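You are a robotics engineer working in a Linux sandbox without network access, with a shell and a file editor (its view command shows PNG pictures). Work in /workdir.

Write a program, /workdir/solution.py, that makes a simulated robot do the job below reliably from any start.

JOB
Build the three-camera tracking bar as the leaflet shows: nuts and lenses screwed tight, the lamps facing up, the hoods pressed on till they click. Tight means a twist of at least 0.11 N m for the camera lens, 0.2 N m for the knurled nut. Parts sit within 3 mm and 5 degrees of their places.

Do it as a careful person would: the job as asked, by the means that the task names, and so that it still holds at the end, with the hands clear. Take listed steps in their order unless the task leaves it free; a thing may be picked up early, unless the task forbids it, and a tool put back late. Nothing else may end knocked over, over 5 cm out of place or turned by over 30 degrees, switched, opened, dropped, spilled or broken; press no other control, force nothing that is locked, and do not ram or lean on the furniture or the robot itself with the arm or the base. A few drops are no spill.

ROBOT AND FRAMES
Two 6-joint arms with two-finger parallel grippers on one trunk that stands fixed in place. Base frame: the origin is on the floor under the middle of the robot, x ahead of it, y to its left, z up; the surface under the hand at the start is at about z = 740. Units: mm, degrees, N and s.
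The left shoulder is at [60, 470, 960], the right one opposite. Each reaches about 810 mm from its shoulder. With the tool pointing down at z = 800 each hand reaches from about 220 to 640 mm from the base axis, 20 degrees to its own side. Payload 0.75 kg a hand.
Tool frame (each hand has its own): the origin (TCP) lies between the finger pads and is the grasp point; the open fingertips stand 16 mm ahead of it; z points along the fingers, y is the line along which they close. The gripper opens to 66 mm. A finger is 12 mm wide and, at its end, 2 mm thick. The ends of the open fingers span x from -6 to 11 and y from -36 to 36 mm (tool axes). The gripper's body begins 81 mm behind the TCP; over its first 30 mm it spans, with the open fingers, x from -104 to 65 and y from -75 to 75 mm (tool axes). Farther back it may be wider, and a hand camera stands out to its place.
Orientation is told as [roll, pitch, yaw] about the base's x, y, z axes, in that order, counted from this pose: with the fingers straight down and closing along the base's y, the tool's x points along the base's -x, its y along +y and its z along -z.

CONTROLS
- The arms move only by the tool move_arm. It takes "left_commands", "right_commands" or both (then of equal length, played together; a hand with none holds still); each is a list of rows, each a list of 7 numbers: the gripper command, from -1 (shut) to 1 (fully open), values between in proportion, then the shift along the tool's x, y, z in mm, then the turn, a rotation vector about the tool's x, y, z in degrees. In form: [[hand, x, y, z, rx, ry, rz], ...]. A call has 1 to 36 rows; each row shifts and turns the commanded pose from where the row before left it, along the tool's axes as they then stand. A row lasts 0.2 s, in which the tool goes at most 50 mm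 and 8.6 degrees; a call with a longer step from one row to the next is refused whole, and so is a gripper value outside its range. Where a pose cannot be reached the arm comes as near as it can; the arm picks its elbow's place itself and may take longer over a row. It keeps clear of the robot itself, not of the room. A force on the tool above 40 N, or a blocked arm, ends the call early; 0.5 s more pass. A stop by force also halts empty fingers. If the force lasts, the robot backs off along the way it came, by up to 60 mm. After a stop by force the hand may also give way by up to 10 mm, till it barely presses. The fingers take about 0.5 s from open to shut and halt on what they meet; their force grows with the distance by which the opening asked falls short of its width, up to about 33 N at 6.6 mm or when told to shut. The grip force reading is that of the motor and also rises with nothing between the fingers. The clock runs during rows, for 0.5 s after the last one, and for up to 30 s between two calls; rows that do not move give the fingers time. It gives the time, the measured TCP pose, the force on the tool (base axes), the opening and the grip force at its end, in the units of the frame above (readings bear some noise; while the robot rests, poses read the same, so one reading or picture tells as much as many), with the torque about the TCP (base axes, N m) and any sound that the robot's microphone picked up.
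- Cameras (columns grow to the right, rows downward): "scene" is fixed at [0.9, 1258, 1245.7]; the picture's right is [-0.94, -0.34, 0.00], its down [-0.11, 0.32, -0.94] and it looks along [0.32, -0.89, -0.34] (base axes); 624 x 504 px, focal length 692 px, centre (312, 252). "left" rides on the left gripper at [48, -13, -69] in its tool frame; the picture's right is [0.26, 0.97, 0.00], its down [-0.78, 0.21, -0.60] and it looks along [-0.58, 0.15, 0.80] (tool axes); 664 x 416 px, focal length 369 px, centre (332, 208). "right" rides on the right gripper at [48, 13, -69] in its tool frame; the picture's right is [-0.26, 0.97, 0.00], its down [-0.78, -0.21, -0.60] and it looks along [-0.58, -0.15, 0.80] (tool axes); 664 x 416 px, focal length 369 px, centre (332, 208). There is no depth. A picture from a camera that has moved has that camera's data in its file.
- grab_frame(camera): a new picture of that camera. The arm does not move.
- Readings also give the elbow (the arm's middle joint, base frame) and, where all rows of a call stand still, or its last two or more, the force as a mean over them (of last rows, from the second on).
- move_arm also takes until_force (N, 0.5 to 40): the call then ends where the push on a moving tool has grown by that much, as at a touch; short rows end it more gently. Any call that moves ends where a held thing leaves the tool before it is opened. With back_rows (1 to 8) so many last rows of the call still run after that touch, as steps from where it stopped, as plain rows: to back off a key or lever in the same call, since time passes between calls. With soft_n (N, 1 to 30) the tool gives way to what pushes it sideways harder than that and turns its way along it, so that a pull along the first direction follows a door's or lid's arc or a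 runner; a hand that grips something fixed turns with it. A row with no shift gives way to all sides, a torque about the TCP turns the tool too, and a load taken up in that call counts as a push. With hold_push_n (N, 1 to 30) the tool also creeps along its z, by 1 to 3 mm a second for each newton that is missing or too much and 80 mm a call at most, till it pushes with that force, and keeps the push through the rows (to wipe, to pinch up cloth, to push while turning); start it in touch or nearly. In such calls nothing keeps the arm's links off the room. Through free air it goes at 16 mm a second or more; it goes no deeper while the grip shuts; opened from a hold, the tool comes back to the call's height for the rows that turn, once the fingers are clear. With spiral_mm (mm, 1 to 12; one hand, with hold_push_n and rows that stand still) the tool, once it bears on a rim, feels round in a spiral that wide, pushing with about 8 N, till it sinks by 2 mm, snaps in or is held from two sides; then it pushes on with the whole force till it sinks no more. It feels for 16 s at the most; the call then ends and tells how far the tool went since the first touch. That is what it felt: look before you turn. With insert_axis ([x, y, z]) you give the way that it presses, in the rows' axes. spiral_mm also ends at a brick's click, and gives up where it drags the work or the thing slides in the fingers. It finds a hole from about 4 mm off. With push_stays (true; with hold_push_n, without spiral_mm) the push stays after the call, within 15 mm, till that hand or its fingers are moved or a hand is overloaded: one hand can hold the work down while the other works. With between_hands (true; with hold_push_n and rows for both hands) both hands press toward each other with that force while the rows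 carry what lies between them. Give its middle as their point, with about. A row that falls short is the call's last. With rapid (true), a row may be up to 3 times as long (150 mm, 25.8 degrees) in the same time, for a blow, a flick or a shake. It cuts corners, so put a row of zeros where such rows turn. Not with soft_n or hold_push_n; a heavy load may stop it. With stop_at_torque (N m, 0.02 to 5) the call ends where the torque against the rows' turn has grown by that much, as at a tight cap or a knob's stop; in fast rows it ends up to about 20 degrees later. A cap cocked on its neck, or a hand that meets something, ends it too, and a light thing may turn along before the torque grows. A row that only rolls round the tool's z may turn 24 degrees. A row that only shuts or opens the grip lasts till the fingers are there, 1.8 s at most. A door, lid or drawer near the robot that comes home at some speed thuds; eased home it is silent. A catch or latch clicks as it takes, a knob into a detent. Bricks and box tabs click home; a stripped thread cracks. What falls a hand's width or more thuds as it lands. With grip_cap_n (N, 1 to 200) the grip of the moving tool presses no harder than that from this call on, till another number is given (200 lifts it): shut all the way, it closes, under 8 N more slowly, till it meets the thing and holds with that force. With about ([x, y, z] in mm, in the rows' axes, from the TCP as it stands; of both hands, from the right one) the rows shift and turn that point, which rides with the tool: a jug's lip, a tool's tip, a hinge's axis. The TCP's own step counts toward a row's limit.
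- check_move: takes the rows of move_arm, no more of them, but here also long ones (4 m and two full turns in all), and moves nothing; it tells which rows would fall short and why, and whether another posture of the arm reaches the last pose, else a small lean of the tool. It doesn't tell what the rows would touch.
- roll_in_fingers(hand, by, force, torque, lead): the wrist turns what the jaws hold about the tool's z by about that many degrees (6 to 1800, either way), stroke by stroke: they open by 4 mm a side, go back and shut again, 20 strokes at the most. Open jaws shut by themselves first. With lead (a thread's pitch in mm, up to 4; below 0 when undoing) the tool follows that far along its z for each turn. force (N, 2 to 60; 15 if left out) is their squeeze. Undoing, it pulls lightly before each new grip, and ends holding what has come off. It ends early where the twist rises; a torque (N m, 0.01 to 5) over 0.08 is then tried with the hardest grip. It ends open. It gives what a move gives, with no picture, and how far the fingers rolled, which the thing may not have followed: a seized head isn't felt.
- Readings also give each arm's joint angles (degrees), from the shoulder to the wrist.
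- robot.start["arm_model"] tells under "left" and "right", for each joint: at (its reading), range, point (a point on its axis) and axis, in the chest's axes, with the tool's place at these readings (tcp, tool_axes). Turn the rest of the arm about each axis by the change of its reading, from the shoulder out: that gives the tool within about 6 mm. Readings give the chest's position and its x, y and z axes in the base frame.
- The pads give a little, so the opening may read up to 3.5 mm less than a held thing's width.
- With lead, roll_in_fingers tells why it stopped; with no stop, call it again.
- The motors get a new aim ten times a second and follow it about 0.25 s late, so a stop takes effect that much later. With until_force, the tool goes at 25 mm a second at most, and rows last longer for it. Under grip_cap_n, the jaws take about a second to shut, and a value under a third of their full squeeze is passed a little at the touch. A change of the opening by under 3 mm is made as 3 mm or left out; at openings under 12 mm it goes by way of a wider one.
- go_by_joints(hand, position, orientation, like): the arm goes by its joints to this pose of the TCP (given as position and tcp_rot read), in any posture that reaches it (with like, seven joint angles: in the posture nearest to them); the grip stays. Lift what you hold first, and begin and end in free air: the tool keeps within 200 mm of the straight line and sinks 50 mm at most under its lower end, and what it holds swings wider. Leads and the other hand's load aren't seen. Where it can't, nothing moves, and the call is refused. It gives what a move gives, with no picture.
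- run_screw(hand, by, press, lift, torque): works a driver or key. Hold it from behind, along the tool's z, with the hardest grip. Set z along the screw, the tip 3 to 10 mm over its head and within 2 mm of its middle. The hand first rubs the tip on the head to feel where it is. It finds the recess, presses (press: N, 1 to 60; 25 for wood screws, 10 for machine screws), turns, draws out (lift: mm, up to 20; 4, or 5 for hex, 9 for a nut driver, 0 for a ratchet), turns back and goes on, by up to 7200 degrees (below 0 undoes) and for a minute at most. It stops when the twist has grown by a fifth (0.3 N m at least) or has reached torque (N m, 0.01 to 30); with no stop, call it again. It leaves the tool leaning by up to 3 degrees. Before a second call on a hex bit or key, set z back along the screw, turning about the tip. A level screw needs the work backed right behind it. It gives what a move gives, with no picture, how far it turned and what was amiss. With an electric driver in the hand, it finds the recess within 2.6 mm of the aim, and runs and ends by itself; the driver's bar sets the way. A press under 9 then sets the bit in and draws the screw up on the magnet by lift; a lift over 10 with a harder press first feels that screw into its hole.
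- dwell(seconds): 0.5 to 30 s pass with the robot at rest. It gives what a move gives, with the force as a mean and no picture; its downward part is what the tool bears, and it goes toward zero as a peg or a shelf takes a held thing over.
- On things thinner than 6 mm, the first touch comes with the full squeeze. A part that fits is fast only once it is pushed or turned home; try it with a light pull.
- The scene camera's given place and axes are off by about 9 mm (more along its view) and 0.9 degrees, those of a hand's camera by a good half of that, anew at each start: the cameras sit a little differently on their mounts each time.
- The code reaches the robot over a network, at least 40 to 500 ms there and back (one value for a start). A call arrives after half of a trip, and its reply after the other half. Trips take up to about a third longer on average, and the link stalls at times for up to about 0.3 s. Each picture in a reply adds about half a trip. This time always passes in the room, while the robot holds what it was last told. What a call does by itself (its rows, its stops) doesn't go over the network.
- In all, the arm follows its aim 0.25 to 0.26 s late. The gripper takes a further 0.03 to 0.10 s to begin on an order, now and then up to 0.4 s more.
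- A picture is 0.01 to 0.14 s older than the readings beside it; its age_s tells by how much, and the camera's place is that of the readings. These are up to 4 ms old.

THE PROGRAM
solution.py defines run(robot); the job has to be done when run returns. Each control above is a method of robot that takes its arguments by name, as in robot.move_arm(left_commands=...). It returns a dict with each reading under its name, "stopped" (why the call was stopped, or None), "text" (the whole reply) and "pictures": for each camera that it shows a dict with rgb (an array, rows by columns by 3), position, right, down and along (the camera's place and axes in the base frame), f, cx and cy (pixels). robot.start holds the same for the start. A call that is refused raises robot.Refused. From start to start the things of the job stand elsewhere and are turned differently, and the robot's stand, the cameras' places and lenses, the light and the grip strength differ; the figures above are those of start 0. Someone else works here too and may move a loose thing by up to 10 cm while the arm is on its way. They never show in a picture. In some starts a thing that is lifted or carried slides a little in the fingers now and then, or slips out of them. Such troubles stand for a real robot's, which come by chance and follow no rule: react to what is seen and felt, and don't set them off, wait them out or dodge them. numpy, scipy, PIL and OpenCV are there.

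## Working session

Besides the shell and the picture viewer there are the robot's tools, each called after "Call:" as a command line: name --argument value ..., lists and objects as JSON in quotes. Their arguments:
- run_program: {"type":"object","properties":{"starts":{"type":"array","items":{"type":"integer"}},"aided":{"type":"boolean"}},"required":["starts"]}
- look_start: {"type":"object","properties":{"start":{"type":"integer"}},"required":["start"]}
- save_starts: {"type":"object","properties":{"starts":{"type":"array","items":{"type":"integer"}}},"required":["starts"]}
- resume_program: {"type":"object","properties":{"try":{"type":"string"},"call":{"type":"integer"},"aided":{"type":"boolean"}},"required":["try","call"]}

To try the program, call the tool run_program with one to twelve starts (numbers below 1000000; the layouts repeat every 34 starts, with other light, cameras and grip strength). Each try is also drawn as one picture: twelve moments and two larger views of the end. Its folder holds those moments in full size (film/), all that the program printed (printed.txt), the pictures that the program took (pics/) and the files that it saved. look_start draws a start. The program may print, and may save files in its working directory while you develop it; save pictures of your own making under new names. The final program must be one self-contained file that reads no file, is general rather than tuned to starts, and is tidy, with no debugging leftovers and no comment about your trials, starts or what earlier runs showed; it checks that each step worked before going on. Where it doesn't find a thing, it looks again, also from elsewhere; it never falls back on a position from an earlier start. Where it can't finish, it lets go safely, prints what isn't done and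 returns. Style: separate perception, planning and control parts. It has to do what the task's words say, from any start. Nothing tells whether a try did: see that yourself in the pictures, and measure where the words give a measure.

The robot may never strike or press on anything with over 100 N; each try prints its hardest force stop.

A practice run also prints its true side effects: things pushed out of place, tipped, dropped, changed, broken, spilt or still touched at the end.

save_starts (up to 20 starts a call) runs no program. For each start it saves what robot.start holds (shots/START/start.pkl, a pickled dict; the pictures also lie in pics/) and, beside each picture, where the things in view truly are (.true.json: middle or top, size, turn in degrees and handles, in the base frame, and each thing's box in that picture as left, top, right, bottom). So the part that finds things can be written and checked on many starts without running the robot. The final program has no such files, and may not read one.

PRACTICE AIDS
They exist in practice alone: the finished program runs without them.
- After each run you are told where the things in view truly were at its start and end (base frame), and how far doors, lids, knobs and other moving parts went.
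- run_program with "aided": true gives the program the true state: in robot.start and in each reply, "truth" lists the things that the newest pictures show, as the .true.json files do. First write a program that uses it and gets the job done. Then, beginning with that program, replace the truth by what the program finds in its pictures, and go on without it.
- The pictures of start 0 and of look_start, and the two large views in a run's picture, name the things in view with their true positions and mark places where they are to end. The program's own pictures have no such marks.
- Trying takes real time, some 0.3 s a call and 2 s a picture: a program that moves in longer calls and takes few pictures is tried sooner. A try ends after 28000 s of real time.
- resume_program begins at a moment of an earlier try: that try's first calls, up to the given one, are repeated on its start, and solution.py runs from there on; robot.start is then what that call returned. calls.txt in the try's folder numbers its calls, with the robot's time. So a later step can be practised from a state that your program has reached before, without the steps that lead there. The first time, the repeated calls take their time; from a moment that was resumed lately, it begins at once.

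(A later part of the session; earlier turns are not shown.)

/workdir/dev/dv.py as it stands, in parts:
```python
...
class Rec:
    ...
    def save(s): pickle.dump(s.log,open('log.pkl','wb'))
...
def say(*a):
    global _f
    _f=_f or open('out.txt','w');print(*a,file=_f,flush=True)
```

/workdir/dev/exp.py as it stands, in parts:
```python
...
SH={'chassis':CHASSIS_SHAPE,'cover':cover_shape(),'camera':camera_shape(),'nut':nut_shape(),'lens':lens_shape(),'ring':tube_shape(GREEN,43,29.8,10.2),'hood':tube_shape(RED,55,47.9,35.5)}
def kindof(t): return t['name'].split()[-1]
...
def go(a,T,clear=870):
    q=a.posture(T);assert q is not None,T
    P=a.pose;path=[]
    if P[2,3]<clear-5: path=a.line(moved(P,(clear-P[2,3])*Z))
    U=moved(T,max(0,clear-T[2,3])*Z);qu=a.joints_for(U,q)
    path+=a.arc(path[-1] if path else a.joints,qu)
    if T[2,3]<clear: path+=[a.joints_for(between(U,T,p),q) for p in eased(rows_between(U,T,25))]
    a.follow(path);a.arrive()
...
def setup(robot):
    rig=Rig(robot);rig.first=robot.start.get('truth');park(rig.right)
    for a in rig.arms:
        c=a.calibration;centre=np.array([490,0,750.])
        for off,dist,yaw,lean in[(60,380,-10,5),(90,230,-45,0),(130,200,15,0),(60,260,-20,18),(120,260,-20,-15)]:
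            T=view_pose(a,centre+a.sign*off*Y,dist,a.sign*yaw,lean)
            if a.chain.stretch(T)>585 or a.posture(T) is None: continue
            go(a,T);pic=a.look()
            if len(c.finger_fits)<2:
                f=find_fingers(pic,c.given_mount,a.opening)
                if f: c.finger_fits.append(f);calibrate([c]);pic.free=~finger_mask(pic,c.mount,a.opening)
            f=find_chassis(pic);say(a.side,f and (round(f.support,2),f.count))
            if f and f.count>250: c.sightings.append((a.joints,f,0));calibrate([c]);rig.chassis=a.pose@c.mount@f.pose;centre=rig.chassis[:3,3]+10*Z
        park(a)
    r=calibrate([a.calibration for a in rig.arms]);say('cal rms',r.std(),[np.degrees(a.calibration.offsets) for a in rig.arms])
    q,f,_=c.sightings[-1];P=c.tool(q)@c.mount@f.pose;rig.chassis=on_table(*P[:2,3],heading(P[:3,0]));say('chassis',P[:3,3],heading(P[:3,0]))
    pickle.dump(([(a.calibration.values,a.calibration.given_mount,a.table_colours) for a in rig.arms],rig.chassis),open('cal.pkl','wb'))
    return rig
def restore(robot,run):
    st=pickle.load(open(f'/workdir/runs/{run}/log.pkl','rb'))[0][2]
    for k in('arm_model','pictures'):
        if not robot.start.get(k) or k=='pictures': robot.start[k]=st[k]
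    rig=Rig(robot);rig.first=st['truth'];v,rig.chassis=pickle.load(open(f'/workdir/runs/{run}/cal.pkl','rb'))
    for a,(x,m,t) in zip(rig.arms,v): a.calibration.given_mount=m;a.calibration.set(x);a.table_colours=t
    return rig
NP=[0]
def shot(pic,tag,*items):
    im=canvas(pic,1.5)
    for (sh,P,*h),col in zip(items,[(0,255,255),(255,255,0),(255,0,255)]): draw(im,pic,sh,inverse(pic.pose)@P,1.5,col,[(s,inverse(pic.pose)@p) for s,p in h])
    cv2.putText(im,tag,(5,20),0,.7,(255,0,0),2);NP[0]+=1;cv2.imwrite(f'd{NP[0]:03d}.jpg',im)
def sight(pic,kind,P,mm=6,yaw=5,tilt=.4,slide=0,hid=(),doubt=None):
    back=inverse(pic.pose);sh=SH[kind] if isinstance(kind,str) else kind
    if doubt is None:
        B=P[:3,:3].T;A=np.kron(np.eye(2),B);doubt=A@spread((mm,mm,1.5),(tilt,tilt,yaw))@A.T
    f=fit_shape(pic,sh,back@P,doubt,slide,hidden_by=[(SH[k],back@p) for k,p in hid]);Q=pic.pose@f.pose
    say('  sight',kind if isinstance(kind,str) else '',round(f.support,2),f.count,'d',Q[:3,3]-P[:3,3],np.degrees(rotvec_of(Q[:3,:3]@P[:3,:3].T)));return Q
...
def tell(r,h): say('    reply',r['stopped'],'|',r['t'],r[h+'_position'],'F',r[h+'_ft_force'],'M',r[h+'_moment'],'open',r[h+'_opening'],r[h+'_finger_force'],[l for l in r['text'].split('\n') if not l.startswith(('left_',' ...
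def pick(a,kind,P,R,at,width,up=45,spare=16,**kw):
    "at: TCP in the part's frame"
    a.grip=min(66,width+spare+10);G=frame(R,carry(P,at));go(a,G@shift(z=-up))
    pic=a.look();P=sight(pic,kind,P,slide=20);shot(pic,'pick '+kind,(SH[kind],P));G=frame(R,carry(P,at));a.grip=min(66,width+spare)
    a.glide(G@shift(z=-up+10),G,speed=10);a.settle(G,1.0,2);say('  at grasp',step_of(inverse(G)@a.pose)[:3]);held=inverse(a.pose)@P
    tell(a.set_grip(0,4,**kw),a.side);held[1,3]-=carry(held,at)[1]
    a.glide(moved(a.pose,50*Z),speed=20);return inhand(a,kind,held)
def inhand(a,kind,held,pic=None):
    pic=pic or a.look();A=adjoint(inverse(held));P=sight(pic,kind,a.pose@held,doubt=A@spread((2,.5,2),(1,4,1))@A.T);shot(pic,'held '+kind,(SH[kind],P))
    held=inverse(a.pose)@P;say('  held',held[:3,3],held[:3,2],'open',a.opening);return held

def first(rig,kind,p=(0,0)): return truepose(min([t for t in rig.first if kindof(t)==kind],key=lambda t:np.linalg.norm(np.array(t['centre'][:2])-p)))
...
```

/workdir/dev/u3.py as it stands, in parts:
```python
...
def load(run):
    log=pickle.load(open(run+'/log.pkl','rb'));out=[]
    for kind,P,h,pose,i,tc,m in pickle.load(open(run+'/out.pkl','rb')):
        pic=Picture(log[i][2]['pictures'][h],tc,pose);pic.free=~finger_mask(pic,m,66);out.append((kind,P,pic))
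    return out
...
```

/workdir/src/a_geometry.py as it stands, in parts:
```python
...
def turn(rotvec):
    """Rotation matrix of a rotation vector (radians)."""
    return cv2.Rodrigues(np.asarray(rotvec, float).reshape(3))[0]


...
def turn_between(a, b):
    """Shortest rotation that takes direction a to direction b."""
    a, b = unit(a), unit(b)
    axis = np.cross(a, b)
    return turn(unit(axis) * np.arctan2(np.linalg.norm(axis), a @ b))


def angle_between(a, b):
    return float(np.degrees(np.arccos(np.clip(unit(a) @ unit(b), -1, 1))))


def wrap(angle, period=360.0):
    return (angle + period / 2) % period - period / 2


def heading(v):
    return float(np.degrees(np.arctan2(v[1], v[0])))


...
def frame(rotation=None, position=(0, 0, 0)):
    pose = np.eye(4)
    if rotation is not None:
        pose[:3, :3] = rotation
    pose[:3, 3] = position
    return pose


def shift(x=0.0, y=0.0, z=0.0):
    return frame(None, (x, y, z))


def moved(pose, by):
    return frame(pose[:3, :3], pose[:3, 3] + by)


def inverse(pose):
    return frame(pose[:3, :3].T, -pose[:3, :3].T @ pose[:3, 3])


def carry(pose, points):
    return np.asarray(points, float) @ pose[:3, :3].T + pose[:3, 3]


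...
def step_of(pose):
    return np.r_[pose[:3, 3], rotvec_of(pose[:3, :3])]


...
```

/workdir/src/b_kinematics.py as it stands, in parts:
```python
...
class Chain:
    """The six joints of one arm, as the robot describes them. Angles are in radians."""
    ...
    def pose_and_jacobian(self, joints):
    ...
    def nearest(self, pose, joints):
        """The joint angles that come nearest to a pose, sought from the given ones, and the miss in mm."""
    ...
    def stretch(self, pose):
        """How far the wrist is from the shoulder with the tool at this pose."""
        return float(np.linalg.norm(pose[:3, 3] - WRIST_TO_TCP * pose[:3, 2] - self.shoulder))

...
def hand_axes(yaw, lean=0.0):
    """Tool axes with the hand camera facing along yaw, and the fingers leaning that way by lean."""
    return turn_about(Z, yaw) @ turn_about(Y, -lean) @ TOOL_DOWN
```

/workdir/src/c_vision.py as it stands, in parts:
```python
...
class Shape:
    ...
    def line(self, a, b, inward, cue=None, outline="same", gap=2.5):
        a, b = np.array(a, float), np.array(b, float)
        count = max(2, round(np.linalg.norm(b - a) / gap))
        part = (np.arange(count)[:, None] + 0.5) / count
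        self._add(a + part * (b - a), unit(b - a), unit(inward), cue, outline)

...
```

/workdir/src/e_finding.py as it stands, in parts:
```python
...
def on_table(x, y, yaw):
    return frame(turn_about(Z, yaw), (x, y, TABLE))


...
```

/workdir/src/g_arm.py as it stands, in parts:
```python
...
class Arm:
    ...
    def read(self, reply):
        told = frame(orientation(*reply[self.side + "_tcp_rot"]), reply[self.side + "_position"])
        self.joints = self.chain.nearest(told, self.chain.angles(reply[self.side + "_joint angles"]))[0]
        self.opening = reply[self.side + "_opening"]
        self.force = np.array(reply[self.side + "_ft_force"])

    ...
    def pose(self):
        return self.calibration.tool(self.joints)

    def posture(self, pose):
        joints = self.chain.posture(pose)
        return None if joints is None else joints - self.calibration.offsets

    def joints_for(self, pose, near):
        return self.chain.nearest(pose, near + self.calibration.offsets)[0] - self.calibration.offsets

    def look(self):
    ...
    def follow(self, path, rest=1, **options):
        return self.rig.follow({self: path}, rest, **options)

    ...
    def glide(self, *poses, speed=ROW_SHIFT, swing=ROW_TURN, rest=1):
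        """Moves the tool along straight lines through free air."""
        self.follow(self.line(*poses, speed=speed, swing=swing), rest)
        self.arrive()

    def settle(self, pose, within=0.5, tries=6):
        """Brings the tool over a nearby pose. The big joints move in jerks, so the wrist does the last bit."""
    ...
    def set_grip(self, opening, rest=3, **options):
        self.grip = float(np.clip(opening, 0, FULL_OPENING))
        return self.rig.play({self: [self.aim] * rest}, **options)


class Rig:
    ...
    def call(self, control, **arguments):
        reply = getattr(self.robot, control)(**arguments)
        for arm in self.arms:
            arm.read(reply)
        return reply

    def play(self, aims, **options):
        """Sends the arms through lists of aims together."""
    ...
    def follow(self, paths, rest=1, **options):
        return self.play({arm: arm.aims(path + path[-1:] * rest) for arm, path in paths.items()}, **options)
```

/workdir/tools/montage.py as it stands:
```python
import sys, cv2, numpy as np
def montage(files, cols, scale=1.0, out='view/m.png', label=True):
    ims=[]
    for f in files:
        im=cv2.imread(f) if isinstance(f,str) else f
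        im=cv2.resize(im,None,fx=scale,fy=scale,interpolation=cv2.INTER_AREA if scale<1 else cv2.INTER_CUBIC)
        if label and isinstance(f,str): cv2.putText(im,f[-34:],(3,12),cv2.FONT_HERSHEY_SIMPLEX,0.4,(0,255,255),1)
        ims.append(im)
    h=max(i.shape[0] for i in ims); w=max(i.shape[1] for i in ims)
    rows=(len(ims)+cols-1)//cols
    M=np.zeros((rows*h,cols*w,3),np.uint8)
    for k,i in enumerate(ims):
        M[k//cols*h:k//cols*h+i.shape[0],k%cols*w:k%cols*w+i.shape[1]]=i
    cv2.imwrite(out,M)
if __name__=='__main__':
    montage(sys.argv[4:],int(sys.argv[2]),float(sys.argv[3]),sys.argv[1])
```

```bash
cd /workdir; python - <<'E'
p='dev/exp.py';s=open(p).read()
s=s.replace('''def restore(robot,run):''','''def restore(robot,run,aims=None):''')
s=s.replace('''a.table_colours=t
    return rig''','''a.table_colours=t
    robot.rig=rig
    if aims:
        log=pickle.load(open(f'/workdir/runs/{aims}/log.pkl','rb'))
        t,st=min([r for n,k,r in log if n=='aims'],key=lambda r:abs(r[0]-robot.start['t']));say('restored at',t,robot.start['t'])
        for a,(aim,grip) in zip(rig.arms,st): a.aim,a.grip=aim,grip
    return rig''')
s+='''
def twist(r,a): return float(np.array(r[a.side+'_moment'])@a.pose[:3,2])
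def roll(a,deg,rate=24,rest=1,dz=0,**kw):
    n=int(np.ceil(abs(deg)/rate));g=a.grip/33-1
    rows=[[g,0,0,dz/n,0,0,deg/n]]*n+[[g,0,0,0,0,0,0]]*rest
    P=a.chain.pose(a.aim);s=np.sign(a.chain.pose_and_jacobian(a.aim)[1][3:,5]@P[:3,2])
    a.aim=a.chain.nearest(P@shift(z=dz),a.aim)[0];a.aim[5]+=s*np.radians(deg)
    r=a.rig.call('move_arm',**{a.side+'_commands':rows},**kw)
    if r['stopped']: a.aim[5]=a.joints[5]
    return r
def lean_on(a,dz,rest=2):
    return a.rig.play({a:[a.joints_for(moved(a.pose,dz*Z),a.joints)]*rest})
def brief(robot,*kinds): return [(kindof(t),t['centre'],t['yaw'],t['tilt']) for t in robot.truth if kindof(t) in kinds]
'''
open(p,'w').write(s)
p='dev/dv.py';s=open(p).read()
s=s.replace("s.t=0\n","s.t=0;s.rig=None\n").replace("            return r\n        return f","            if s.rig and 't' in r: s.log.append(('aims',{},(r['t'],[(a.aim.copy(),a.grip) for a in s.rig.arms])))\n            return r\n        return f")
open(p,'w').write(s)
import pickle
st=pickle.load(open('shots/0/start.pkl','rb'));print(st['arm_model']['left'])
E
cat > solution.py <<'E'
import sys; sys.path.insert(0,'/workdir/dev')
from exp import *
def run(robot):
    robot=Rec(robot)
    try:
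        rig=restore(robot,'016_start0');L,R=rig.arms;a=L
        P=first(rig,'nut',(341,329));held=pick(a,'nut',P,hand_axes(0),(0,0,21.5),27)
        C=rig.chassis;S=C@shift(80,0,60)
        def goal(C,held):
            R=hand_axes(0);R=turn_between(R@held[:3,2],Z)@R
            return frame(R,carry(C,(80,0,60))-R@held[:3,3])
        go(a,moved(goal(C,held),20*Z))
        for up in(8,6):
            pic=a.look();held=inhand(a,'nut',held,pic);C=sight(pic,'bar',C,3,1,hid=[('nut',a.pose@held)])
            G=goal(C,held);a.settle(moved(G,up*Z))
        tell(a.follow(a.line(moved(G,-13*Z),speed=3)),a.side);say(step_of(inverse(G)@a.pose))
        s=np.sign(a.chain.pose_and_jacobian(a.aim)[1][3:,5]@a.pose[:3,2]);say('sign',s)
        for k in range(12):
            r=roll(a,160-s*np.degrees(a.joints[5]),12,2,1,stop_at_torque=0.1);stop=r['stopped']
            say(k,r['t'],'stop',stop,'j6',np.degrees(a.joints[5]).round(1),'twist',round(twist(r,a),3),'F',a.force,'at',a.pose[:3,3]-G[:3,3],a.opening)
            pic=a.look();say('   ',brief(robot,'nut','chassis'))
            if stop: shot(pic,'stop');break
            lean_on(a,0);a.set_grip(38);r=roll(a,-320,24,1);say('    back',round(twist(r,a),3),a.pose[:3,3]-G[:3,3]);r=a.set_grip(0,5,grip_cap_n=12);say('    grip',a.opening,r['left_finger_force'],a.pose[:3,3]-G[:3,3]);lean_on(a,-6)
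    finally: robot.save()
E
```

```text
{'at': [35.96, 10.37, 0.0, 87.6, 0.05, 83.3, 35.75], 'range': [[-175.0, 175.0], [-104.0, 70.0], [0.0, 0.0], [2.0, 178.0], [-175.0, 175.0], [-105.0, 126.0], [-175.0, 175.0]], 'point': [[60.0, 470.0, -48.0], [60.0, 470.0, 0.0], [60.0, 470.0, 0.0], [151.1, 403.9, 284.4], [311.4, 287.6, 256.7], [391.6, 229.4, 242.8], [389.7, 230.7, 138.1]], 'axis': [[0.0, 0.0, -1.0], [0.5873, 0.8094, 0.0], [0.0, 0.0, 0.0], [0.5873, 0.8094, 0.0], [-0.8016, 0.5816, 0.1386], [0.5872, 0.8095, -0.0008], [0.0185, -0.0124, 0.9998]], 'slides': [False, False, False, False, False, False, False], 'tcp': [388.0, 231.9, 43.1], 'tool_axes': [[-0.9998, 0.0028, 0.0177], [0.003, 0.9999, 0.0123], [-0.0177, 0.0124, -0.9998]]}
```

Call:
resume_program --try "016_start0" --call 90 --aided true

```text
start 0: the program ran to its end; ended at 354 s after 71 calls; force stops 0; side effects: tr nut1 is still touched; picture: runs/018_start0/film.png
truly, at the start (base frame, mm): tracker chassis middle [424.0, 107.0, 770.0], turned -91.0 degrees; tracker cover middle [542.0, 121.0, 758.0], turned 87.0 degrees; tracker camera middle [404.0, 374.0, 758.0], turned -39.0 degrees; lamp ring middle [590.0, -131.0, 745.0], turned 26.0 degrees; tracker camera middle [615.0, 406.0, 758.0], turned -26.0 degrees; lamp ring middle [282.0, -210.0, 745.0], turned 139.0 degrees; tracker camera middle [643.0, 161.0, 758.0], turned 141.0 degrees; lamp ring middle [421.0, -179.0, 745.0], turned -154.0 degrees; camera lens middle [515.0, 410.0, 754.0], turned -10.0 degrees; lens hood middle [327.0, -50.0, 758.0], turned 59.0 degrees; camera lens middle [327.0, 534.0, 754.0], turned 178.0 degrees; lens hood middle [522.0, -312.0, 758.0], turned 26.0 degrees; camera lens middle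 [324.0, 156.0, 754.0], turned -124.0 degrees; lens hood middle [385.0, -335.0, 758.0], turned -90.0 degrees; knurled nut middle [299.0, 31.0, 748.0], turned 46.0 degrees; knurled nut middle [341.0, 329.0, 748.0], turned -160.0 degrees
truly, at the end (base frame, mm): tracker chassis middle [424.0, 108.0, 770.0], turned -90.0 degrees; tracker cover middle [425.0, 107.0, 769.0], turned 90.0 degrees; tracker camera middle [425.0, 267.0, 769.0], turned 0.0 degrees; tracker camera middle [424.0, 108.0, 769.0], turned 0.0 degrees; lamp ring middle [282.0, -210.0, 745.0], turned 139.0 degrees; tracker camera middle [643.0, 161.0, 758.0], turned 141.0 degrees; lamp ring middle [421.0, -179.0, 745.0], turned -154.0 degrees; camera lens middle [515.0, 410.0, 754.0], turned -10.0 degrees; lens hood middle [327.0, -50.0, 758.0], turned 59.0 degrees; camera lens middle [327.0, 534.0, 754.0], turned 178.0 degrees; lens hood middle [522.0, -312.0, 758.0], turned 26.0 degrees; camera lens middle [324.0, 156.0, 754.0], turned -124.0 degrees; lens hood middle [385.0, -335.0, 758.0], turned -90.0 degrees; knurled nut middle [299.0, 31.0, 748.0], turned 46.0 degrees; knurled nut middle [424.0, 188.0, 792.0], turned -169.0 degrees; tracker leaflet middle [804.0, 152.0, 873.0], turned -88.0 degrees
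```

```bash
cd /workdir; R=$(ls -d runs/* | tail -1); cut -c1-330 $R/out.txt | tail -n +11; tail -3 $R/calls.txt
```

```text
  sight bar 0.61 302 d [ 0.09 -0.03  0.36] [-0.13 -0.22 -0.09]
    reply None | 203.8 [425.2, 188.5, 814.1] F [-4.1, 3.3, 12.3] M [0.06, 0.22, -0.02] open 25.2 32.2 []
[ 1.2  -0.21  7.32 -0.    0.    0.01]
sign -1.0
0 212.2 stop None j6 -159.6 twist -0.169 F [-3.9  3.3 13.4] at [-1.59 -0.34 -8.53] 25.2
    [('chassis', [424.0, 107.0, 770.0], -91.0, 0), ('nut', [299.0, 31.0, 748.0], 46.0, 0), ('nut', [425.0, 187.0, 799.0], 0.0, 0)]
    back 0.049 [-1.39  0.06 -8.13]
    grip 26.4 9.5 [-0.89 -1.44 -7.63]
1 233.8 stop None j6 -159.6 twist -0.121 F [-3.6  2.9  2.9] at [ -0.69  -0.44 -10.33] 25.8
    [('chassis', [424.0, 107.0, 770.0], -91.0, 0), ('nut', [299.0, 31.0, 748.0], 46.0, 0), ('nut', [425.0, 187.0, 798.0], 34.0, 0)]
    back 0.068 [-0.19  0.26 -9.63]
    grip 26.4 9.8 [-1.39 -0.84 -9.93]
2 254.3 stop None j6 -159.4 twist -0.192 F [-1.8  0.9  2.2] at [ -1.3   -0.24 -12.13] 26.4
    [('chassis', [424.0, 107.0, 770.0], -91.0, 0), ('nut', [299.0, 31.0, 748.0], 46.0, 0), ('nut', [425.0, 187.0, 797.0], 79.0, 0)]
    back 0.101 [ -0.89  -0.53 -11.03]
    grip 25.8 9.3 [ -1.09  -1.24 -10.73]
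3 274.4 stop None j6 -159.7 twist -0.142 F [-4.1  3.1  2. ] at [ -0.8   -0.63 -12.13] 25.8
    [('chassis', [424.0, 107.0, 770.0], -91.0, 0), ('nut', [299.0, 31.0, 748.0], 46.0, 0), ('nut', [425.0, 187.0, 795.0], 119.0, 0)]
    back 0.08 [ -0.69  -0.03 -10.83]
    grip 26.4 9.6 [ -1.39  -1.03 -10.44]
4 295.6 stop None j6 -159.1 twist -0.161 F [ 0.2 -0.6  0.1] at [ -0.99  -0.33 -11.44] 26.4
    [('chassis', [424.0, 107.0, 770.0], -91.0, 0), ('nut', [299.0, 31.0, 748.0], 46.0, 0), ('nut', [425.0, 187.0, 794.0], 159.0, 0)]
    back 0.069 [-0.39  0.17 -9.84]
    grip 26.4 9.5 [-1.29 -0.43 -9.64]
5 316.8 stop None j6 -158.9 twist -0.118 F [ 3.4 -3.3  1.6] at [ -1.59  -0.74 -10.44] 26.4
    [('chassis', [424.0, 107.0, 770.0], -91.0, 0), ('nut', [299.0, 31.0, 748.0], 46.0, 0), ('nut', [425.0, 187.0, 793.0], -159.0, 0)]
    back 0.121 [-0.89  0.16 -8.74]
    grip 25.8 9.5 [-1.68 -0.24 -8.54]
6 338.2 stop None j6 -159.2 twist -0.062 F [-2.8  1.7 -0.2] at [-1.79 -0.54 -9.44] 25.8
    [('chassis', [424.0, 107.0, 770.0], -91.0, 0), ('nut', [299.0, 31.0, 748.0], 46.0, 0), ('nut', [425.0, 187.0, 792.0], -119.0, 0)]
    back 0.079 [-2.68  0.46 -7.54]
    grip 26.1 10.0 [-2.08 -0.44 -7.44]
7 353.9 stop stopped in row 13 (left hand): the torque grew by the amount asked; the commanded pose is now the measured one j6 26.8 twist 0.189 F [-5.4  4.5  0.3] at [-2.28 -0.23 -7.44] 26.1
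    [('chassis', [424.0, 108.0, 770.0], -90.0, 0), ('nut', [299.0, 31.0, 748.0], 46.0, 0), ('nut', [424.0, 188.0, 792.0], -169.0, 0)]
159 348.7 s move_arm
160 353.9 s move_arm
161 354.1 s grab_frame
```

```bash
cd /workdir
cat > solution.py <<'E'
import sys; sys.path.insert(0,'/workdir/dev')
from exp import *
def run(robot):
    robot=Rec(robot)
    try:
        rig=restore(robot,'016_start0','018_start0');L,R=rig.arms;a=L;a.aim=a.joints.copy()
        a.set_grip(38);a.glide(moved(a.pose,-8*Z),speed=3);say(a.pose[:3,3]);r=a.set_grip(0,5,grip_cap_n=200);say(a.opening,r['left_finger_force'])
        for k in range(26):
            r=roll(a,3,3,3);pic=a.look()
            say(k,'lag',np.degrees(a.joints[5]-a.aim[5]).round(2),'j6',np.degrees(a.joints[5]).round(1),'twist',round(twist(r,a),3),'F',a.force,r['stopped'],[x for x in brief(robot,'nut','chassis') if x[1][0]>350],[l for l in r['text'].split('\n') if 'sound' in l])
        shot(pic,'end')
    finally: robot.save()
E
```

```text
(no output)
```

Call:
resume_program --try "018_start0" --call 160 --aided true

```text
start 0: the program ran to its end; ended at 405 s after 55 calls; force stops 0; side effects: tr nut1 is still touched; picture: runs/019_start0/film.png
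truly, at the start (base frame, mm): tracker chassis middle [424.0, 107.0, 770.0], turned -91.0 degrees; tracker cover middle [542.0, 121.0, 758.0], turned 87.0 degrees; tracker camera middle [404.0, 374.0, 758.0], turned -39.0 degrees; lamp ring middle [590.0, -131.0, 745.0], turned 26.0 degrees; tracker camera middle [615.0, 406.0, 758.0], turned -26.0 degrees; lamp ring middle [282.0, -210.0, 745.0], turned 139.0 degrees; tracker camera middle [643.0, 161.0, 758.0], turned 141.0 degrees; lamp ring middle [421.0, -179.0, 745.0], turned -154.0 degrees; camera lens middle [515.0, 410.0, 754.0], turned -10.0 degrees; lens hood middle [327.0, -50.0, 758.0], turned 59.0 degrees; camera lens middle [327.0, 534.0, 754.0], turned 178.0 degrees; lens hood middle [522.0, -312.0, 758.0], turned 26.0 degrees; camera lens middle [324.0, 156.0, 754.0], turned -124.0 degrees; lens hood middle [385.0, -335.0, 758.0], turned -90.0 degrees; knurled nut middle [299.0, 31.0, 748.0], turned 46.0 degrees; knurled nut middle [341.0, 329.0, 748.0], turned -160.0 degrees
truly, at the end (base frame, mm): tracker chassis middle [424.0, 108.0, 770.0], turned -90.0 degrees; tracker cover middle [425.0, 107.0, 769.0], turned 90.0 degrees; tracker camera middle [425.0, 267.0, 769.0], turned 0.0 degrees; tracker camera middle [424.0, 108.0, 769.0], turned 0.0 degrees; lamp ring middle [282.0, -210.0, 745.0], turned 139.0 degrees; tracker camera middle [643.0, 161.0, 758.0], turned 141.0 degrees; lamp ring middle [421.0, -179.0, 745.0], turned -154.0 degrees; camera lens middle [515.0, 410.0, 754.0], turned -10.0 degrees; lens hood middle [327.0, -50.0, 758.0], turned 59.0 degrees; camera lens middle [327.0, 534.0, 754.0], turned 178.0 degrees; lens hood middle [522.0, -312.0, 758.0], turned 26.0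 degrees; camera lens middle [324.0, 156.0, 754.0], turned -124.0 degrees; lens hood middle [385.0, -335.0, 758.0], turned -90.0 degrees; knurled nut middle [299.0, 31.0, 748.0], turned 46.0 degrees; knurled nut middle [424.0, 188.0, 792.0], turned 174.0 degrees; tracker leaflet middle [804.0, 152.0, 873.0], turned -88.0 degrees
```

```bash
cd /workdir; R=$(ls -d runs/* | tail -1); cut -c1-230 $R/out.txt; tail -1 $R/calls.txt
```

```text
restored at 353.9 353.9
[427.06 188.18 805.07]
25.5 33.0
0 lag 1.19 j6 26.1 twist -0.219 F [ 2.6 -3.   4.2] None [('chassis', [424.0, 108.0, 770.0], -90.0, 0), ('nut', [424.0, 188.0, 792.0], -171.0, 0)] []
1 lag 1.24 j6 23.1 twist -0.358 F [ 2.1 -2.5  6.1] None [('chassis', [424.0, 108.0, 770.0], -90.0, 0), ('nut', [424.0, 188.0, 792.0], -174.0, 0)] []
2 lag 1.36 j6 20.2 twist -0.379 F [ 2.6 -2.8  4.5] None [('chassis', [424.0, 108.0, 770.0], -90.0, 0), ('nut', [424.0, 188.0, 792.0], -177.0, 0)] []
3 lag 1.39 j6 17.3 twist -0.48 F [ 1.1 -1.8  4.2] None [('chassis', [424.0, 108.0, 770.0], -90.0, 0), ('nut', [424.0, 188.0, 792.0], -180.0, 0)] []
4 lag 1.3 j6 14.2 twist -0.439 F [ 0.1 -1.7  6.6] None [('chassis', [424.0, 108.0, 770.0], -90.0, 0), ('nut', [424.0, 188.0, 792.0], 179.0, 0)] []
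5 lag 1.14 j6 11.0 twist -0.399 F [ 1.1 -1.8  4.2] None [('chassis', [424.0, 108.0, 770.0], -90.0, 0), ('nut', [424.0, 188.0, 792.0], 178.0, 0)] []
6 lag 1.14 j6 8.0 twist -0.369 F [-0.6 -0.9  2.5] None [('chassis', [424.0, 108.0, 770.0], -90.0, 0), ('nut', [424.0, 188.0, 792.0], 178.0, 0)] []
7 lag 1.01 j6 4.9 twist -0.371 F [-4.9  1.8  3.7] None [('chassis', [424.0, 108.0, 770.0], -90.0, 0), ('nut', [424.0, 188.0, 792.0], 178.0, 0)] []
8 lag 1.14 j6 2.0 twist -0.33 F [-2.4  0.4  3.6] None [('chassis', [424.0, 108.0, 770.0], -90.0, 0), ('nut', [424.0, 188.0, 792.0], 177.0, 0)] []
9 lag 1.0 j6 -1.1 twist -0.27 F [-3.4  1.7  3.8] None [('chassis', [424.0, 108.0, 770.0], -90.0, 0), ('nut', [424.0, 188.0, 792.0], 177.0, 0)] []
10 lag 0.9 j6 -4.2 twist -0.25 F [-1.8  1.2  3.9] None [('chassis', [424.0, 108.0, 770.0], -90.0, 0), ('nut', [424.0, 188.0, 792.0], 177.0, 0)] []
11 lag 0.66 j6 -7.5 twist -0.211 F [-2.   1.2  5.1] None [('chassis', [424.0, 108.0, 770.0], -90.0, 0), ('nut', [424.0, 188.0, 792.0], 177.0, 0)] []
12 lag 1.0 j6 -10.1 twist -0.279 F [-0.7 -0.5  4.5] None [('chassis', [424.0, 108.0, 770.0], -90.0, 0), ('nut', [424.0, 188.0, 792.0], 177.0, 0)] []
13 lag 1.36 j6 -12.8 twist -0.349 F [-0.1 -1.   4.6] None [('chassis', [424.0, 108.0, 770.0], -90.0, 0), ('nut', [424.0, 188.0, 792.0], 177.0, 0)] []
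14 lag 1.08 j6 -16.0 twist -0.429 F [-0.4 -0.6  5.2] None [('chassis', [424.0, 108.0, 770.0], -90.0, 0), ('nut', [424.0, 188.0, 792.0], 176.0, 0)] []
15 lag 1.57 j6 -18.6 twist -0.507 F [ 2.2 -2.1  8. ] None [('chassis', [424.0, 108.0, 770.0], -90.0, 0), ('nut', [424.0, 188.0, 792.0], 176.0, 0)] []
16 lag 1.71 j6 -21.4 twist -0.548 F [ 0.5 -1.9  7.4] None [('chassis', [424.0, 108.0, 770.0], -90.0, 0), ('nut', [424.0, 188.0, 792.0], 176.0, 0)] []
17 lag 1.24 j6 -24.9 twist -0.462 F [-2.2  0.1  4.8] None [('chassis', [424.0, 108.0, 770.0], -90.0, 0), ('nut', [424.0, 188.0, 792.0], 175.0, 0)] []
18 lag 1.63 j6 -27.5 twist -0.489 F [-2.4  0.6  5.9] None [('chassis', [424.0, 108.0, 770.0], -90.0, 0), ('nut', [424.0, 188.0, 792.0], 175.0, 0)] []
19 lag 1.07 j6 -31.0 twist -0.215 F [ 2.5 -1.9  7.3] None [('chassis', [424.0, 108.0, 770.0], -90.0, 0), ('nut', [424.0, 188.0, 792.0], 175.0, 0)] []
20 lag 1.44 j6 -33.7 twist -0.336 F [ 0.7 -0.6  8.8] None [('chassis', [424.0, 108.0, 770.0], -90.0, 0), ('nut', [424.0, 188.0, 792.0], 175.0, 0)] []
21 lag 1.36 j6 -36.8 twist -0.312 F [-4.4  2.5  7.6] None [('chassis', [424.0, 108.0, 770.0], -90.0, 0), ('nut', [424.0, 188.0, 792.0], 175.0, 0)] []
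22 lag 1.64 j6 -39.5 twist -0.409 F [-3.4  2.8  7.9] None [('chassis', [424.0, 108.0, 770.0], -90.0, 0), ('nut', [424.0, 188.0, 792.0], 174.0, 0)] []
23 lag 1.44 j6 -42.7 twist -0.376 F [-6.3  4.8  5.3] None [('chassis', [424.0, 108.0, 770.0], -90.0, 0), ('nut', [424.0, 188.0, 792.0], 174.0, 0)] []
24 lag 0.87 j6 -46.2 twist -0.333 F [ 0.5 -0.2  9. ] None [('chassis', [424.0, 108.0, 770.0], -90.0, 0), ('nut', [424.0, 188.0, 792.0], 174.0, 0)] []
25 lag 1.19 j6 -48.9 twist -0.523 F [-2.3  1.6  8. ] None [('chassis', [424.0, 108.0, 770.0], -90.0, 0), ('nut', [424.0, 188.0, 792.0], 174.0, 0)] []
215 405.3 s grab_frame
```

```bash
cd /workdir; python - <<'E'
import pickle
for run in('018_start0','019_start0'):
    log=pickle.load(open(f'runs/{run}/log.pkl','rb'));ks=set()
    for n,k,r in log:
        if isinstance(r,dict): ks|={a for a in r if not a.startswith(('left','right','chest'))}
    print(ks)
E
cat > solution.py <<'E'
import sys; sys.path.insert(0,'/workdir/dev')
from exp import *
def run(robot):
    robot=Rec(robot)
    try:
        rig=restore(robot,'016_start0');L,R=rig.arms;a=L
        P=first(rig,'lens',(515,410));yaw=heading(P[:3,2])
        held=pick(a,'lens',P,hand_axes(yaw,-30),(-4,0,24),27)
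        Rr=hand_axes(-10,45);G=frame(Rr,(0,0,0));Q=G@held;low=Q[2,3]-13.4*np.linalg.norm(Q[:2,2]);say('tilt',angle_between(Q[:3,2],Z))
        G=moved(G,np.array([470,400,740])-[Q[0,3],Q[1,3],low]);go(a,moved(G,15*Z));pic=a.look();held=inhand(a,'lens',held,pic)
        tell(a.follow(a.line(moved(G,-3*Z),speed=4)),a.side);pic=a.look();shot(pic,'down');say(brief(robot,'lens'),a.pose[:3,3]-G[:3,3])
        a.set_grip(50,4);pic=a.look();shot(pic,'open');say(brief(robot,'lens'));a.glide(a.pose@shift(z=-50),speed=15)
        P=on_table(470,400,0);held=pick(a,'lens',P,hand_axes(0),(0,0,32),27);say(brief(robot,'lens'))
        C=rig.chassis
        def goal(C,held):
            R=hand_axes(0);R=turn_between(R@held[:3,2],Z)@R
            return frame(R,carry(C,(160,0,48))-R@held[:3,3])
        go(a,moved(goal(C,held),20*Z))
        for up in(8,6):
            pic=a.look();held=inhand(a,'lens',held,pic);C=sight(pic,'bar',C,3,1,hid=[('lens',a.pose@held)]);shot(pic,'bar',(SH['bar'],C,(SH['lens'],a.pose@held)))
            G=goal(C,held);a.settle(moved(G,up*Z))
        for d in(-3,-8,-12):
            tell(a.follow(a.line(moved(G,d*Z),speed=3)),a.side);say(d,a.pose[:3,3]-G[:3,3]);pic=a.look();say(brief(robot,'lens'))
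        shot(pic,'on')
    finally: robot.save()
E
```

```text
{'stopped in row 13 (left hand)', 'pictures', 't', 'truth', 'arm_model', 'text', 'taken', 'stopped'}
{'stopped in row 13 (left hand)', 'pictures', 't', 'truth', 'arm_model', 'text', 'taken', 'stopped'}
```

Call:
resume_program --try "016_start0" --call 90 --aided true

```text
start 0: the program crashed; ended at 167 s after 0 calls; force stops 0; side effects: none; picture: runs/020_start0/film.png
truly, at the start (base frame, mm): tracker chassis middle [424.0, 107.0, 770.0], turned -91.0 degrees; tracker cover middle [542.0, 121.0, 758.0], turned 87.0 degrees; tracker camera middle [404.0, 374.0, 758.0], turned -39.0 degrees; lamp ring middle [590.0, -131.0, 745.0], turned 26.0 degrees; tracker camera middle [615.0, 406.0, 758.0], turned -26.0 degrees; lamp ring middle [282.0, -210.0, 745.0], turned 139.0 degrees; tracker camera middle [643.0, 161.0, 758.0], turned 141.0 degrees; lamp ring middle [421.0, -179.0, 745.0], turned -154.0 degrees; camera lens middle [515.0, 410.0, 754.0], turned -10.0 degrees; lens hood middle [327.0, -50.0, 758.0], turned 59.0 degrees; camera lens middle [327.0, 534.0, 754.0], turned 178.0 degrees; lens hood middle [522.0, -312.0, 758.0], turned 26.0 degrees; camera lens middle [324.0, 156.0, 754.0], turned -124.0 degrees; lens hood middle [385.0, -335.0, 758.0], turned -90.0 degrees; knurled nut middle [299.0, 31.0, 748.0], turned 46.0 degrees; knurled nut middle [341.0, 329.0, 748.0], turned -160.0 degrees
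truly, at the end (base frame, mm): tracker chassis middle [424.0, 107.0, 770.0], turned -91.0 degrees; tracker cover middle [425.0, 106.0, 769.0], turned 89.0 degrees; tracker camera middle [426.0, 267.0, 769.0], turned -1.0 degrees; lamp ring middle [590.0, -131.0, 745.0], turned 26.0 degrees; tracker camera middle [424.0, 108.0, 769.0], turned 0.0 degrees; lamp ring middle [282.0, -210.0, 745.0], turned 139.0 degrees; tracker camera middle [643.0, 161.0, 758.0], turned 141.0 degrees; lamp ring middle [421.0, -179.0, 745.0], turned -154.0 degrees; camera lens middle [515.0, 410.0, 754.0], turned -10.0 degrees; lens hood middle [327.0, -50.0, 758.0], turned 59.0 degrees; camera lens middle [327.0, 534.0, 754.0], turned 178.0 degrees; lens hood middle [522.0, -312.0, 758.0], turned 26.0 degrees; camera lens middle [324.0, 156.0, 754.0], turned -124.0 degrees; lens hood middle [385.0, -335.0, 758.0], turned -90.0 degrees; knurled nut middle [299.0, 31.0, 748.0], turned 46.0 degrees; knurled nut middle [341.0, 329.0, 748.0], turned -160.0 degrees
Traceback (most recent call last):
  File "solution.py", line 8, in run
    held=pick(a,'lens',P,hand_axes(yaw,-30),(-4,0,24),27)
  File "/workdir/dev/exp.py", line 63, in pick
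    a.grip=min(66,width+spare+10);G=frame(R,carry(P,at));go(a,G@shift(z=-up))
                                                         ~~^^^^^^^^^^^^^^^^^^
  File "/workdir/dev/exp.py", line 8, in go
    q=a.posture(T);assert q is not None,T
                          ^^^^^^^^^^^^^
AssertionError: [[ -0.85   0.17  -0.49 544.05]
 [  0.15   0.98   0.09 404.88]
 [  0.5    0.    -0.87 796.97]
 [  0.     0.     0.     1.  ]]
```

```bash
cd /workdir; R=$(ls -d runs/* | tail -1); cut -c1-230 $R/out.txt; tail -2 $R/calls.txt; python tools/montage.py view/m.jpg 4 0.4 $R/d0*.jpg
```

```text
89 163.2 s move_arm
90 167.1 s move_armcut: runs/020_start0/out.txt: No such file or directory
[ WARN:0@0.007] global loadsave.cpp:275 findDecoder imread_('runs/020_start0/d0*.jpg'): can't open/read file: check file path/integrity
Traceback (most recent call last):
  File "/workdir/tools/montage.py", line 16, in <module>
    montage(sys.argv[4:],int(sys.argv[2]),float(sys.argv[3]),sys.argv[1])
    ~~~~~~~^^^^^^^^^^^^^^^^^^^^^^^^^^^^^^^^^^^^^^^^^^^^^^^^^^^^^^^^^^^^^^
  File "/workdir/tools/montage.py", line 6, in montage
    im=cv2.resize(im,None,fx=scale,fy=scale,interpolation=cv2.INTER_AREA if scale<1 else cv2.INTER_CUBIC)
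cv2.error: OpenCV(4.12.0) /io/opencv/modules/imgproc/src/resize.cpp:4208: error: (-215:Assertion failed) !ssize.empty() in function 'resize'
```

View /workdir/view/m.jpg

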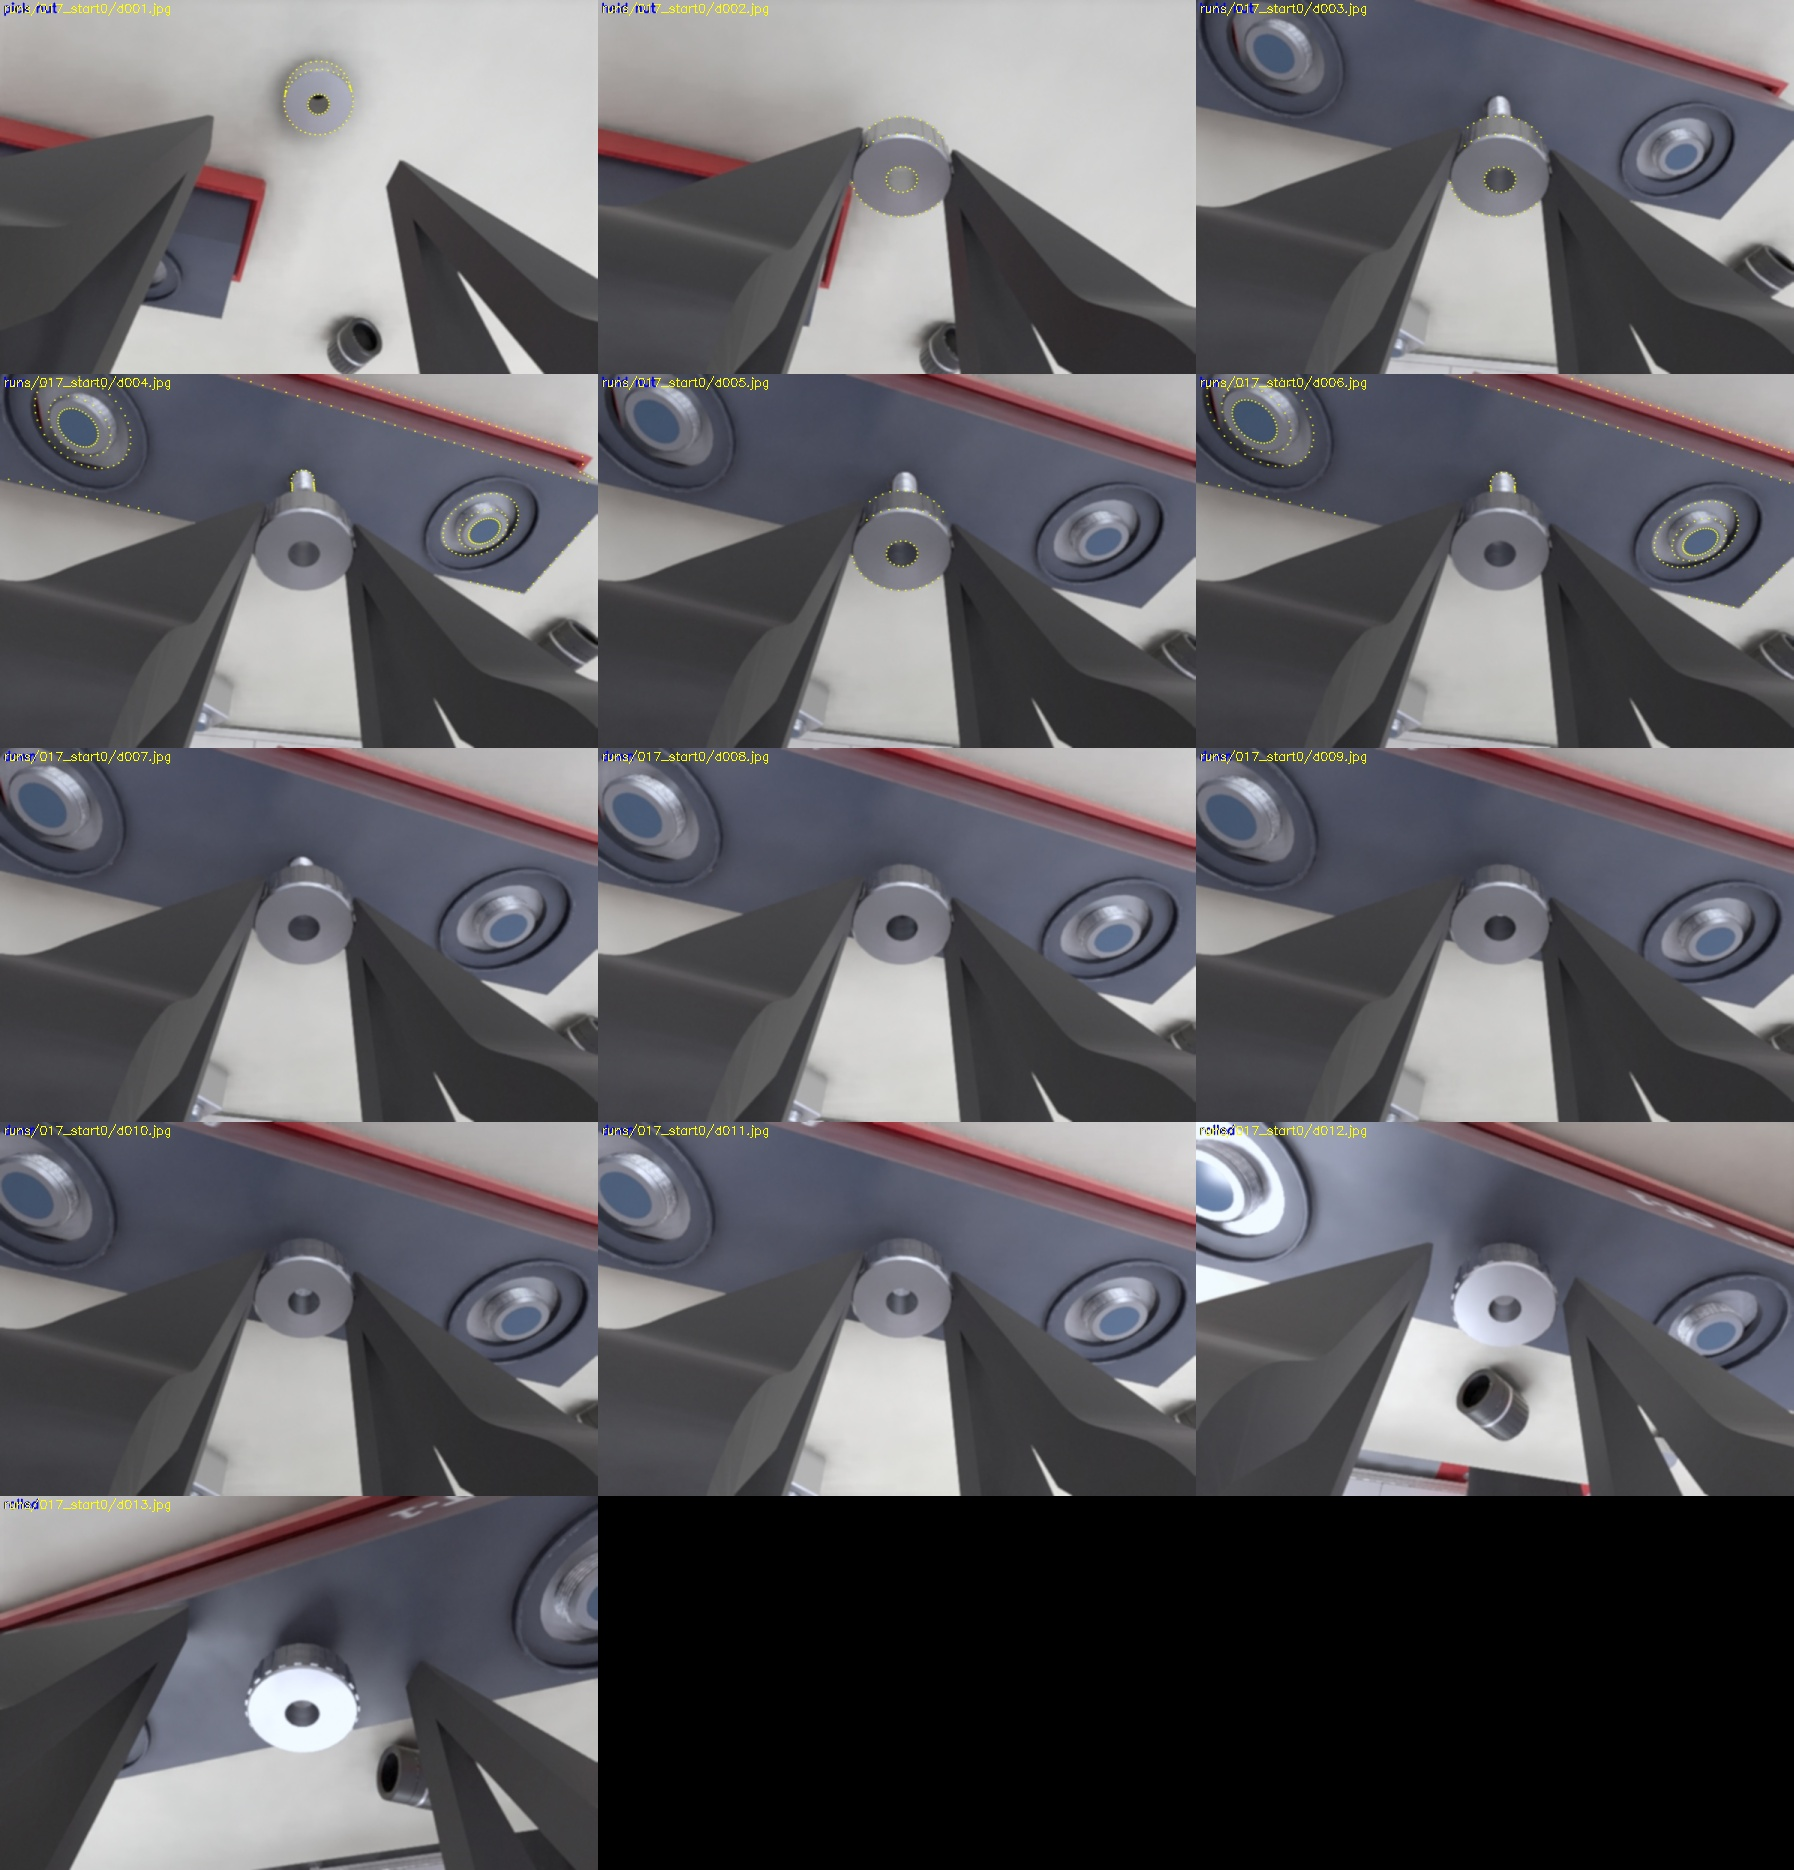

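```bash
cd /workdir; cat > dev/v1.py <<'E'
from dv import *
st=pickle.load(open('/workdir/shots/0/start.pkl','rb'))
ch=Chain(st['arm_model']['left'],frame(np.transpose(st['chest axes']),st['chest position']))
for p,yaw in[((515,410),-10),((324,156),-124),((327,534),178)]:
    for y,l in[(yaw,-30),(yaw,-20),(yaw+180,30),(yaw+180,45)]:
        T=frame(hand_axes(y,l),(*p,760));q=ch.posture(T@shift(z=-40));q2=ch.posture(T)
        print(p,round(wrap(y)),l,round(ch.stretch(T)),None if q is None else np.degrees(q).round(),q2 is not None)
print('max stretch',max(ch.stretch(frame(hand_axes(0),(x,470,800))) for x in range(400,800,2) if ch.posture(frame(hand_axes(0),(x,470,800))) is not None))
E
cd dev; python v1.py
```

```text
(515, 410) -10 -30 559 [  8.  61.  46.  -1. 103.  -2.] True
(515, 410) -10 -20 527 [ 8. 50. 65. -1. 86. -2.] True
(515, 410) 170 30 559 None False
(515, 410) 170 45 603 None False
(324, 156) -124 -30 449 [ 65.  37.  93. -28.  68. -45.] True
(324, 156) -124 -20 434 [ 60.  33.  98. -21.  60. -52.] True
(324, 156) 56 30 449 [ 65.  37.  93. -28.  68. 135.] True
(324, 156) 56 45 473 [ 70.  46.  85. -36.  81. 141.] True
(327, 534) 178 -30 182 [-25.   4. 160. 129.  17.  26.] True
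(327, 534) 178 -20 210 None False
(327, 534) -2 30 182 [ -25.    4.  160.  129.   17. -154.] False
(327, 534) -2 45 155 None False
max stretch 587.3704197523059
```

```bash
cd /workdir; sed -i 's/first(rig,.lens.,(515,410))/first(rig,"lens",(324,156))/; s/470,400/440,330/g' solution.py; rm view/m.jpg
```

```text
(no output)
```

Call:
resume_program --try "016_start0" --call 90 --aided true

```text
start 0: the program crashed; ended at 183 s after 8 calls; force stops 0; side effects: tr lens2 is still touched; picture: runs/021_start0/film.png
truly, at the start (base frame, mm): tracker chassis middle [424.0, 107.0, 770.0], turned -91.0 degrees; tracker cover middle [542.0, 121.0, 758.0], turned 87.0 degrees; tracker camera middle [404.0, 374.0, 758.0], turned -39.0 degrees; lamp ring middle [590.0, -131.0, 745.0], turned 26.0 degrees; tracker camera middle [615.0, 406.0, 758.0], turned -26.0 degrees; lamp ring middle [282.0, -210.0, 745.0], turned 139.0 degrees; tracker camera middle [643.0, 161.0, 758.0], turned 141.0 degrees; lamp ring middle [421.0, -179.0, 745.0], turned -154.0 degrees; camera lens middle [515.0, 410.0, 754.0], turned -10.0 degrees; lens hood middle [327.0, -50.0, 758.0], turned 59.0 degrees; camera lens middle [327.0, 534.0, 754.0], turned 178.0 degrees; lens hood middle [522.0, -312.0, 758.0], turned 26.0 degrees; camera lens middle [324.0, 156.0, 754.0], turned -124.0 degrees; lens hood middle [385.0, -335.0, 758.0], turned -90.0 degrees; knurled nut middle [299.0, 31.0, 748.0], turned 46.0 degrees; knurled nut middle [341.0, 329.0, 748.0], turned -160.0 degrees
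truly, at the end (base frame, mm): tracker chassis middle [424.0, 107.0, 770.0], turned -91.0 degrees; tracker cover middle [425.0, 106.0, 769.0], turned 89.0 degrees; tracker camera middle [426.0, 267.0, 769.0], turned -1.0 degrees; lamp ring middle [590.0, -131.0, 745.0], turned 26.0 degrees; tracker camera middle [424.0, 108.0, 769.0], turned 0.0 degrees; lamp ring middle [282.0, -210.0, 745.0], turned 139.0 degrees; tracker camera middle [643.0, 161.0, 758.0], turned 141.0 degrees; camera lens middle [515.0, 410.0, 754.0], turned -10.0 degrees; lens hood middle [327.0, -50.0, 758.0], turned 59.0 degrees; camera lens middle [327.0, 534.0, 754.0], turned 178.0 degrees; lens hood middle [522.0, -312.0, 758.0], turned 26.0 degrees; camera lens middle [323.0, 157.0, 801.0], turned -67.0 degrees; lens hood middle [385.0, -335.0, 758.0], turned -90.0 degrees; knurled nut middle [299.0, 31.0, 748.0], turned 46.0 degrees; knurled nut middle [341.0, 329.0, 748.0], turned -160.0 degrees
Traceback (most recent call last):
  File "solution.py", line 10, in run
    G=moved(G,np.array([440,330,740])-[Q[0,3],Q[1,3],low]);go(a,moved(G,15*Z));pic=a.look();held=inhand(a,'lens',held,pic)
                                                           ~~^^^^^^^^^^^^^^^^^
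  File "/workdir/dev/exp.py", line 8, in go
    q=a.posture(T);assert q is not None,T
                          ^^^^^^^^^^^^^
AssertionError: [[ -0.7    0.17   0.7  444.82]
 [  0.12   0.98  -0.12 328.29]
 [ -0.71   0.    -0.71 779.91]
 [  0.     0.     0.     1.  ]]
```

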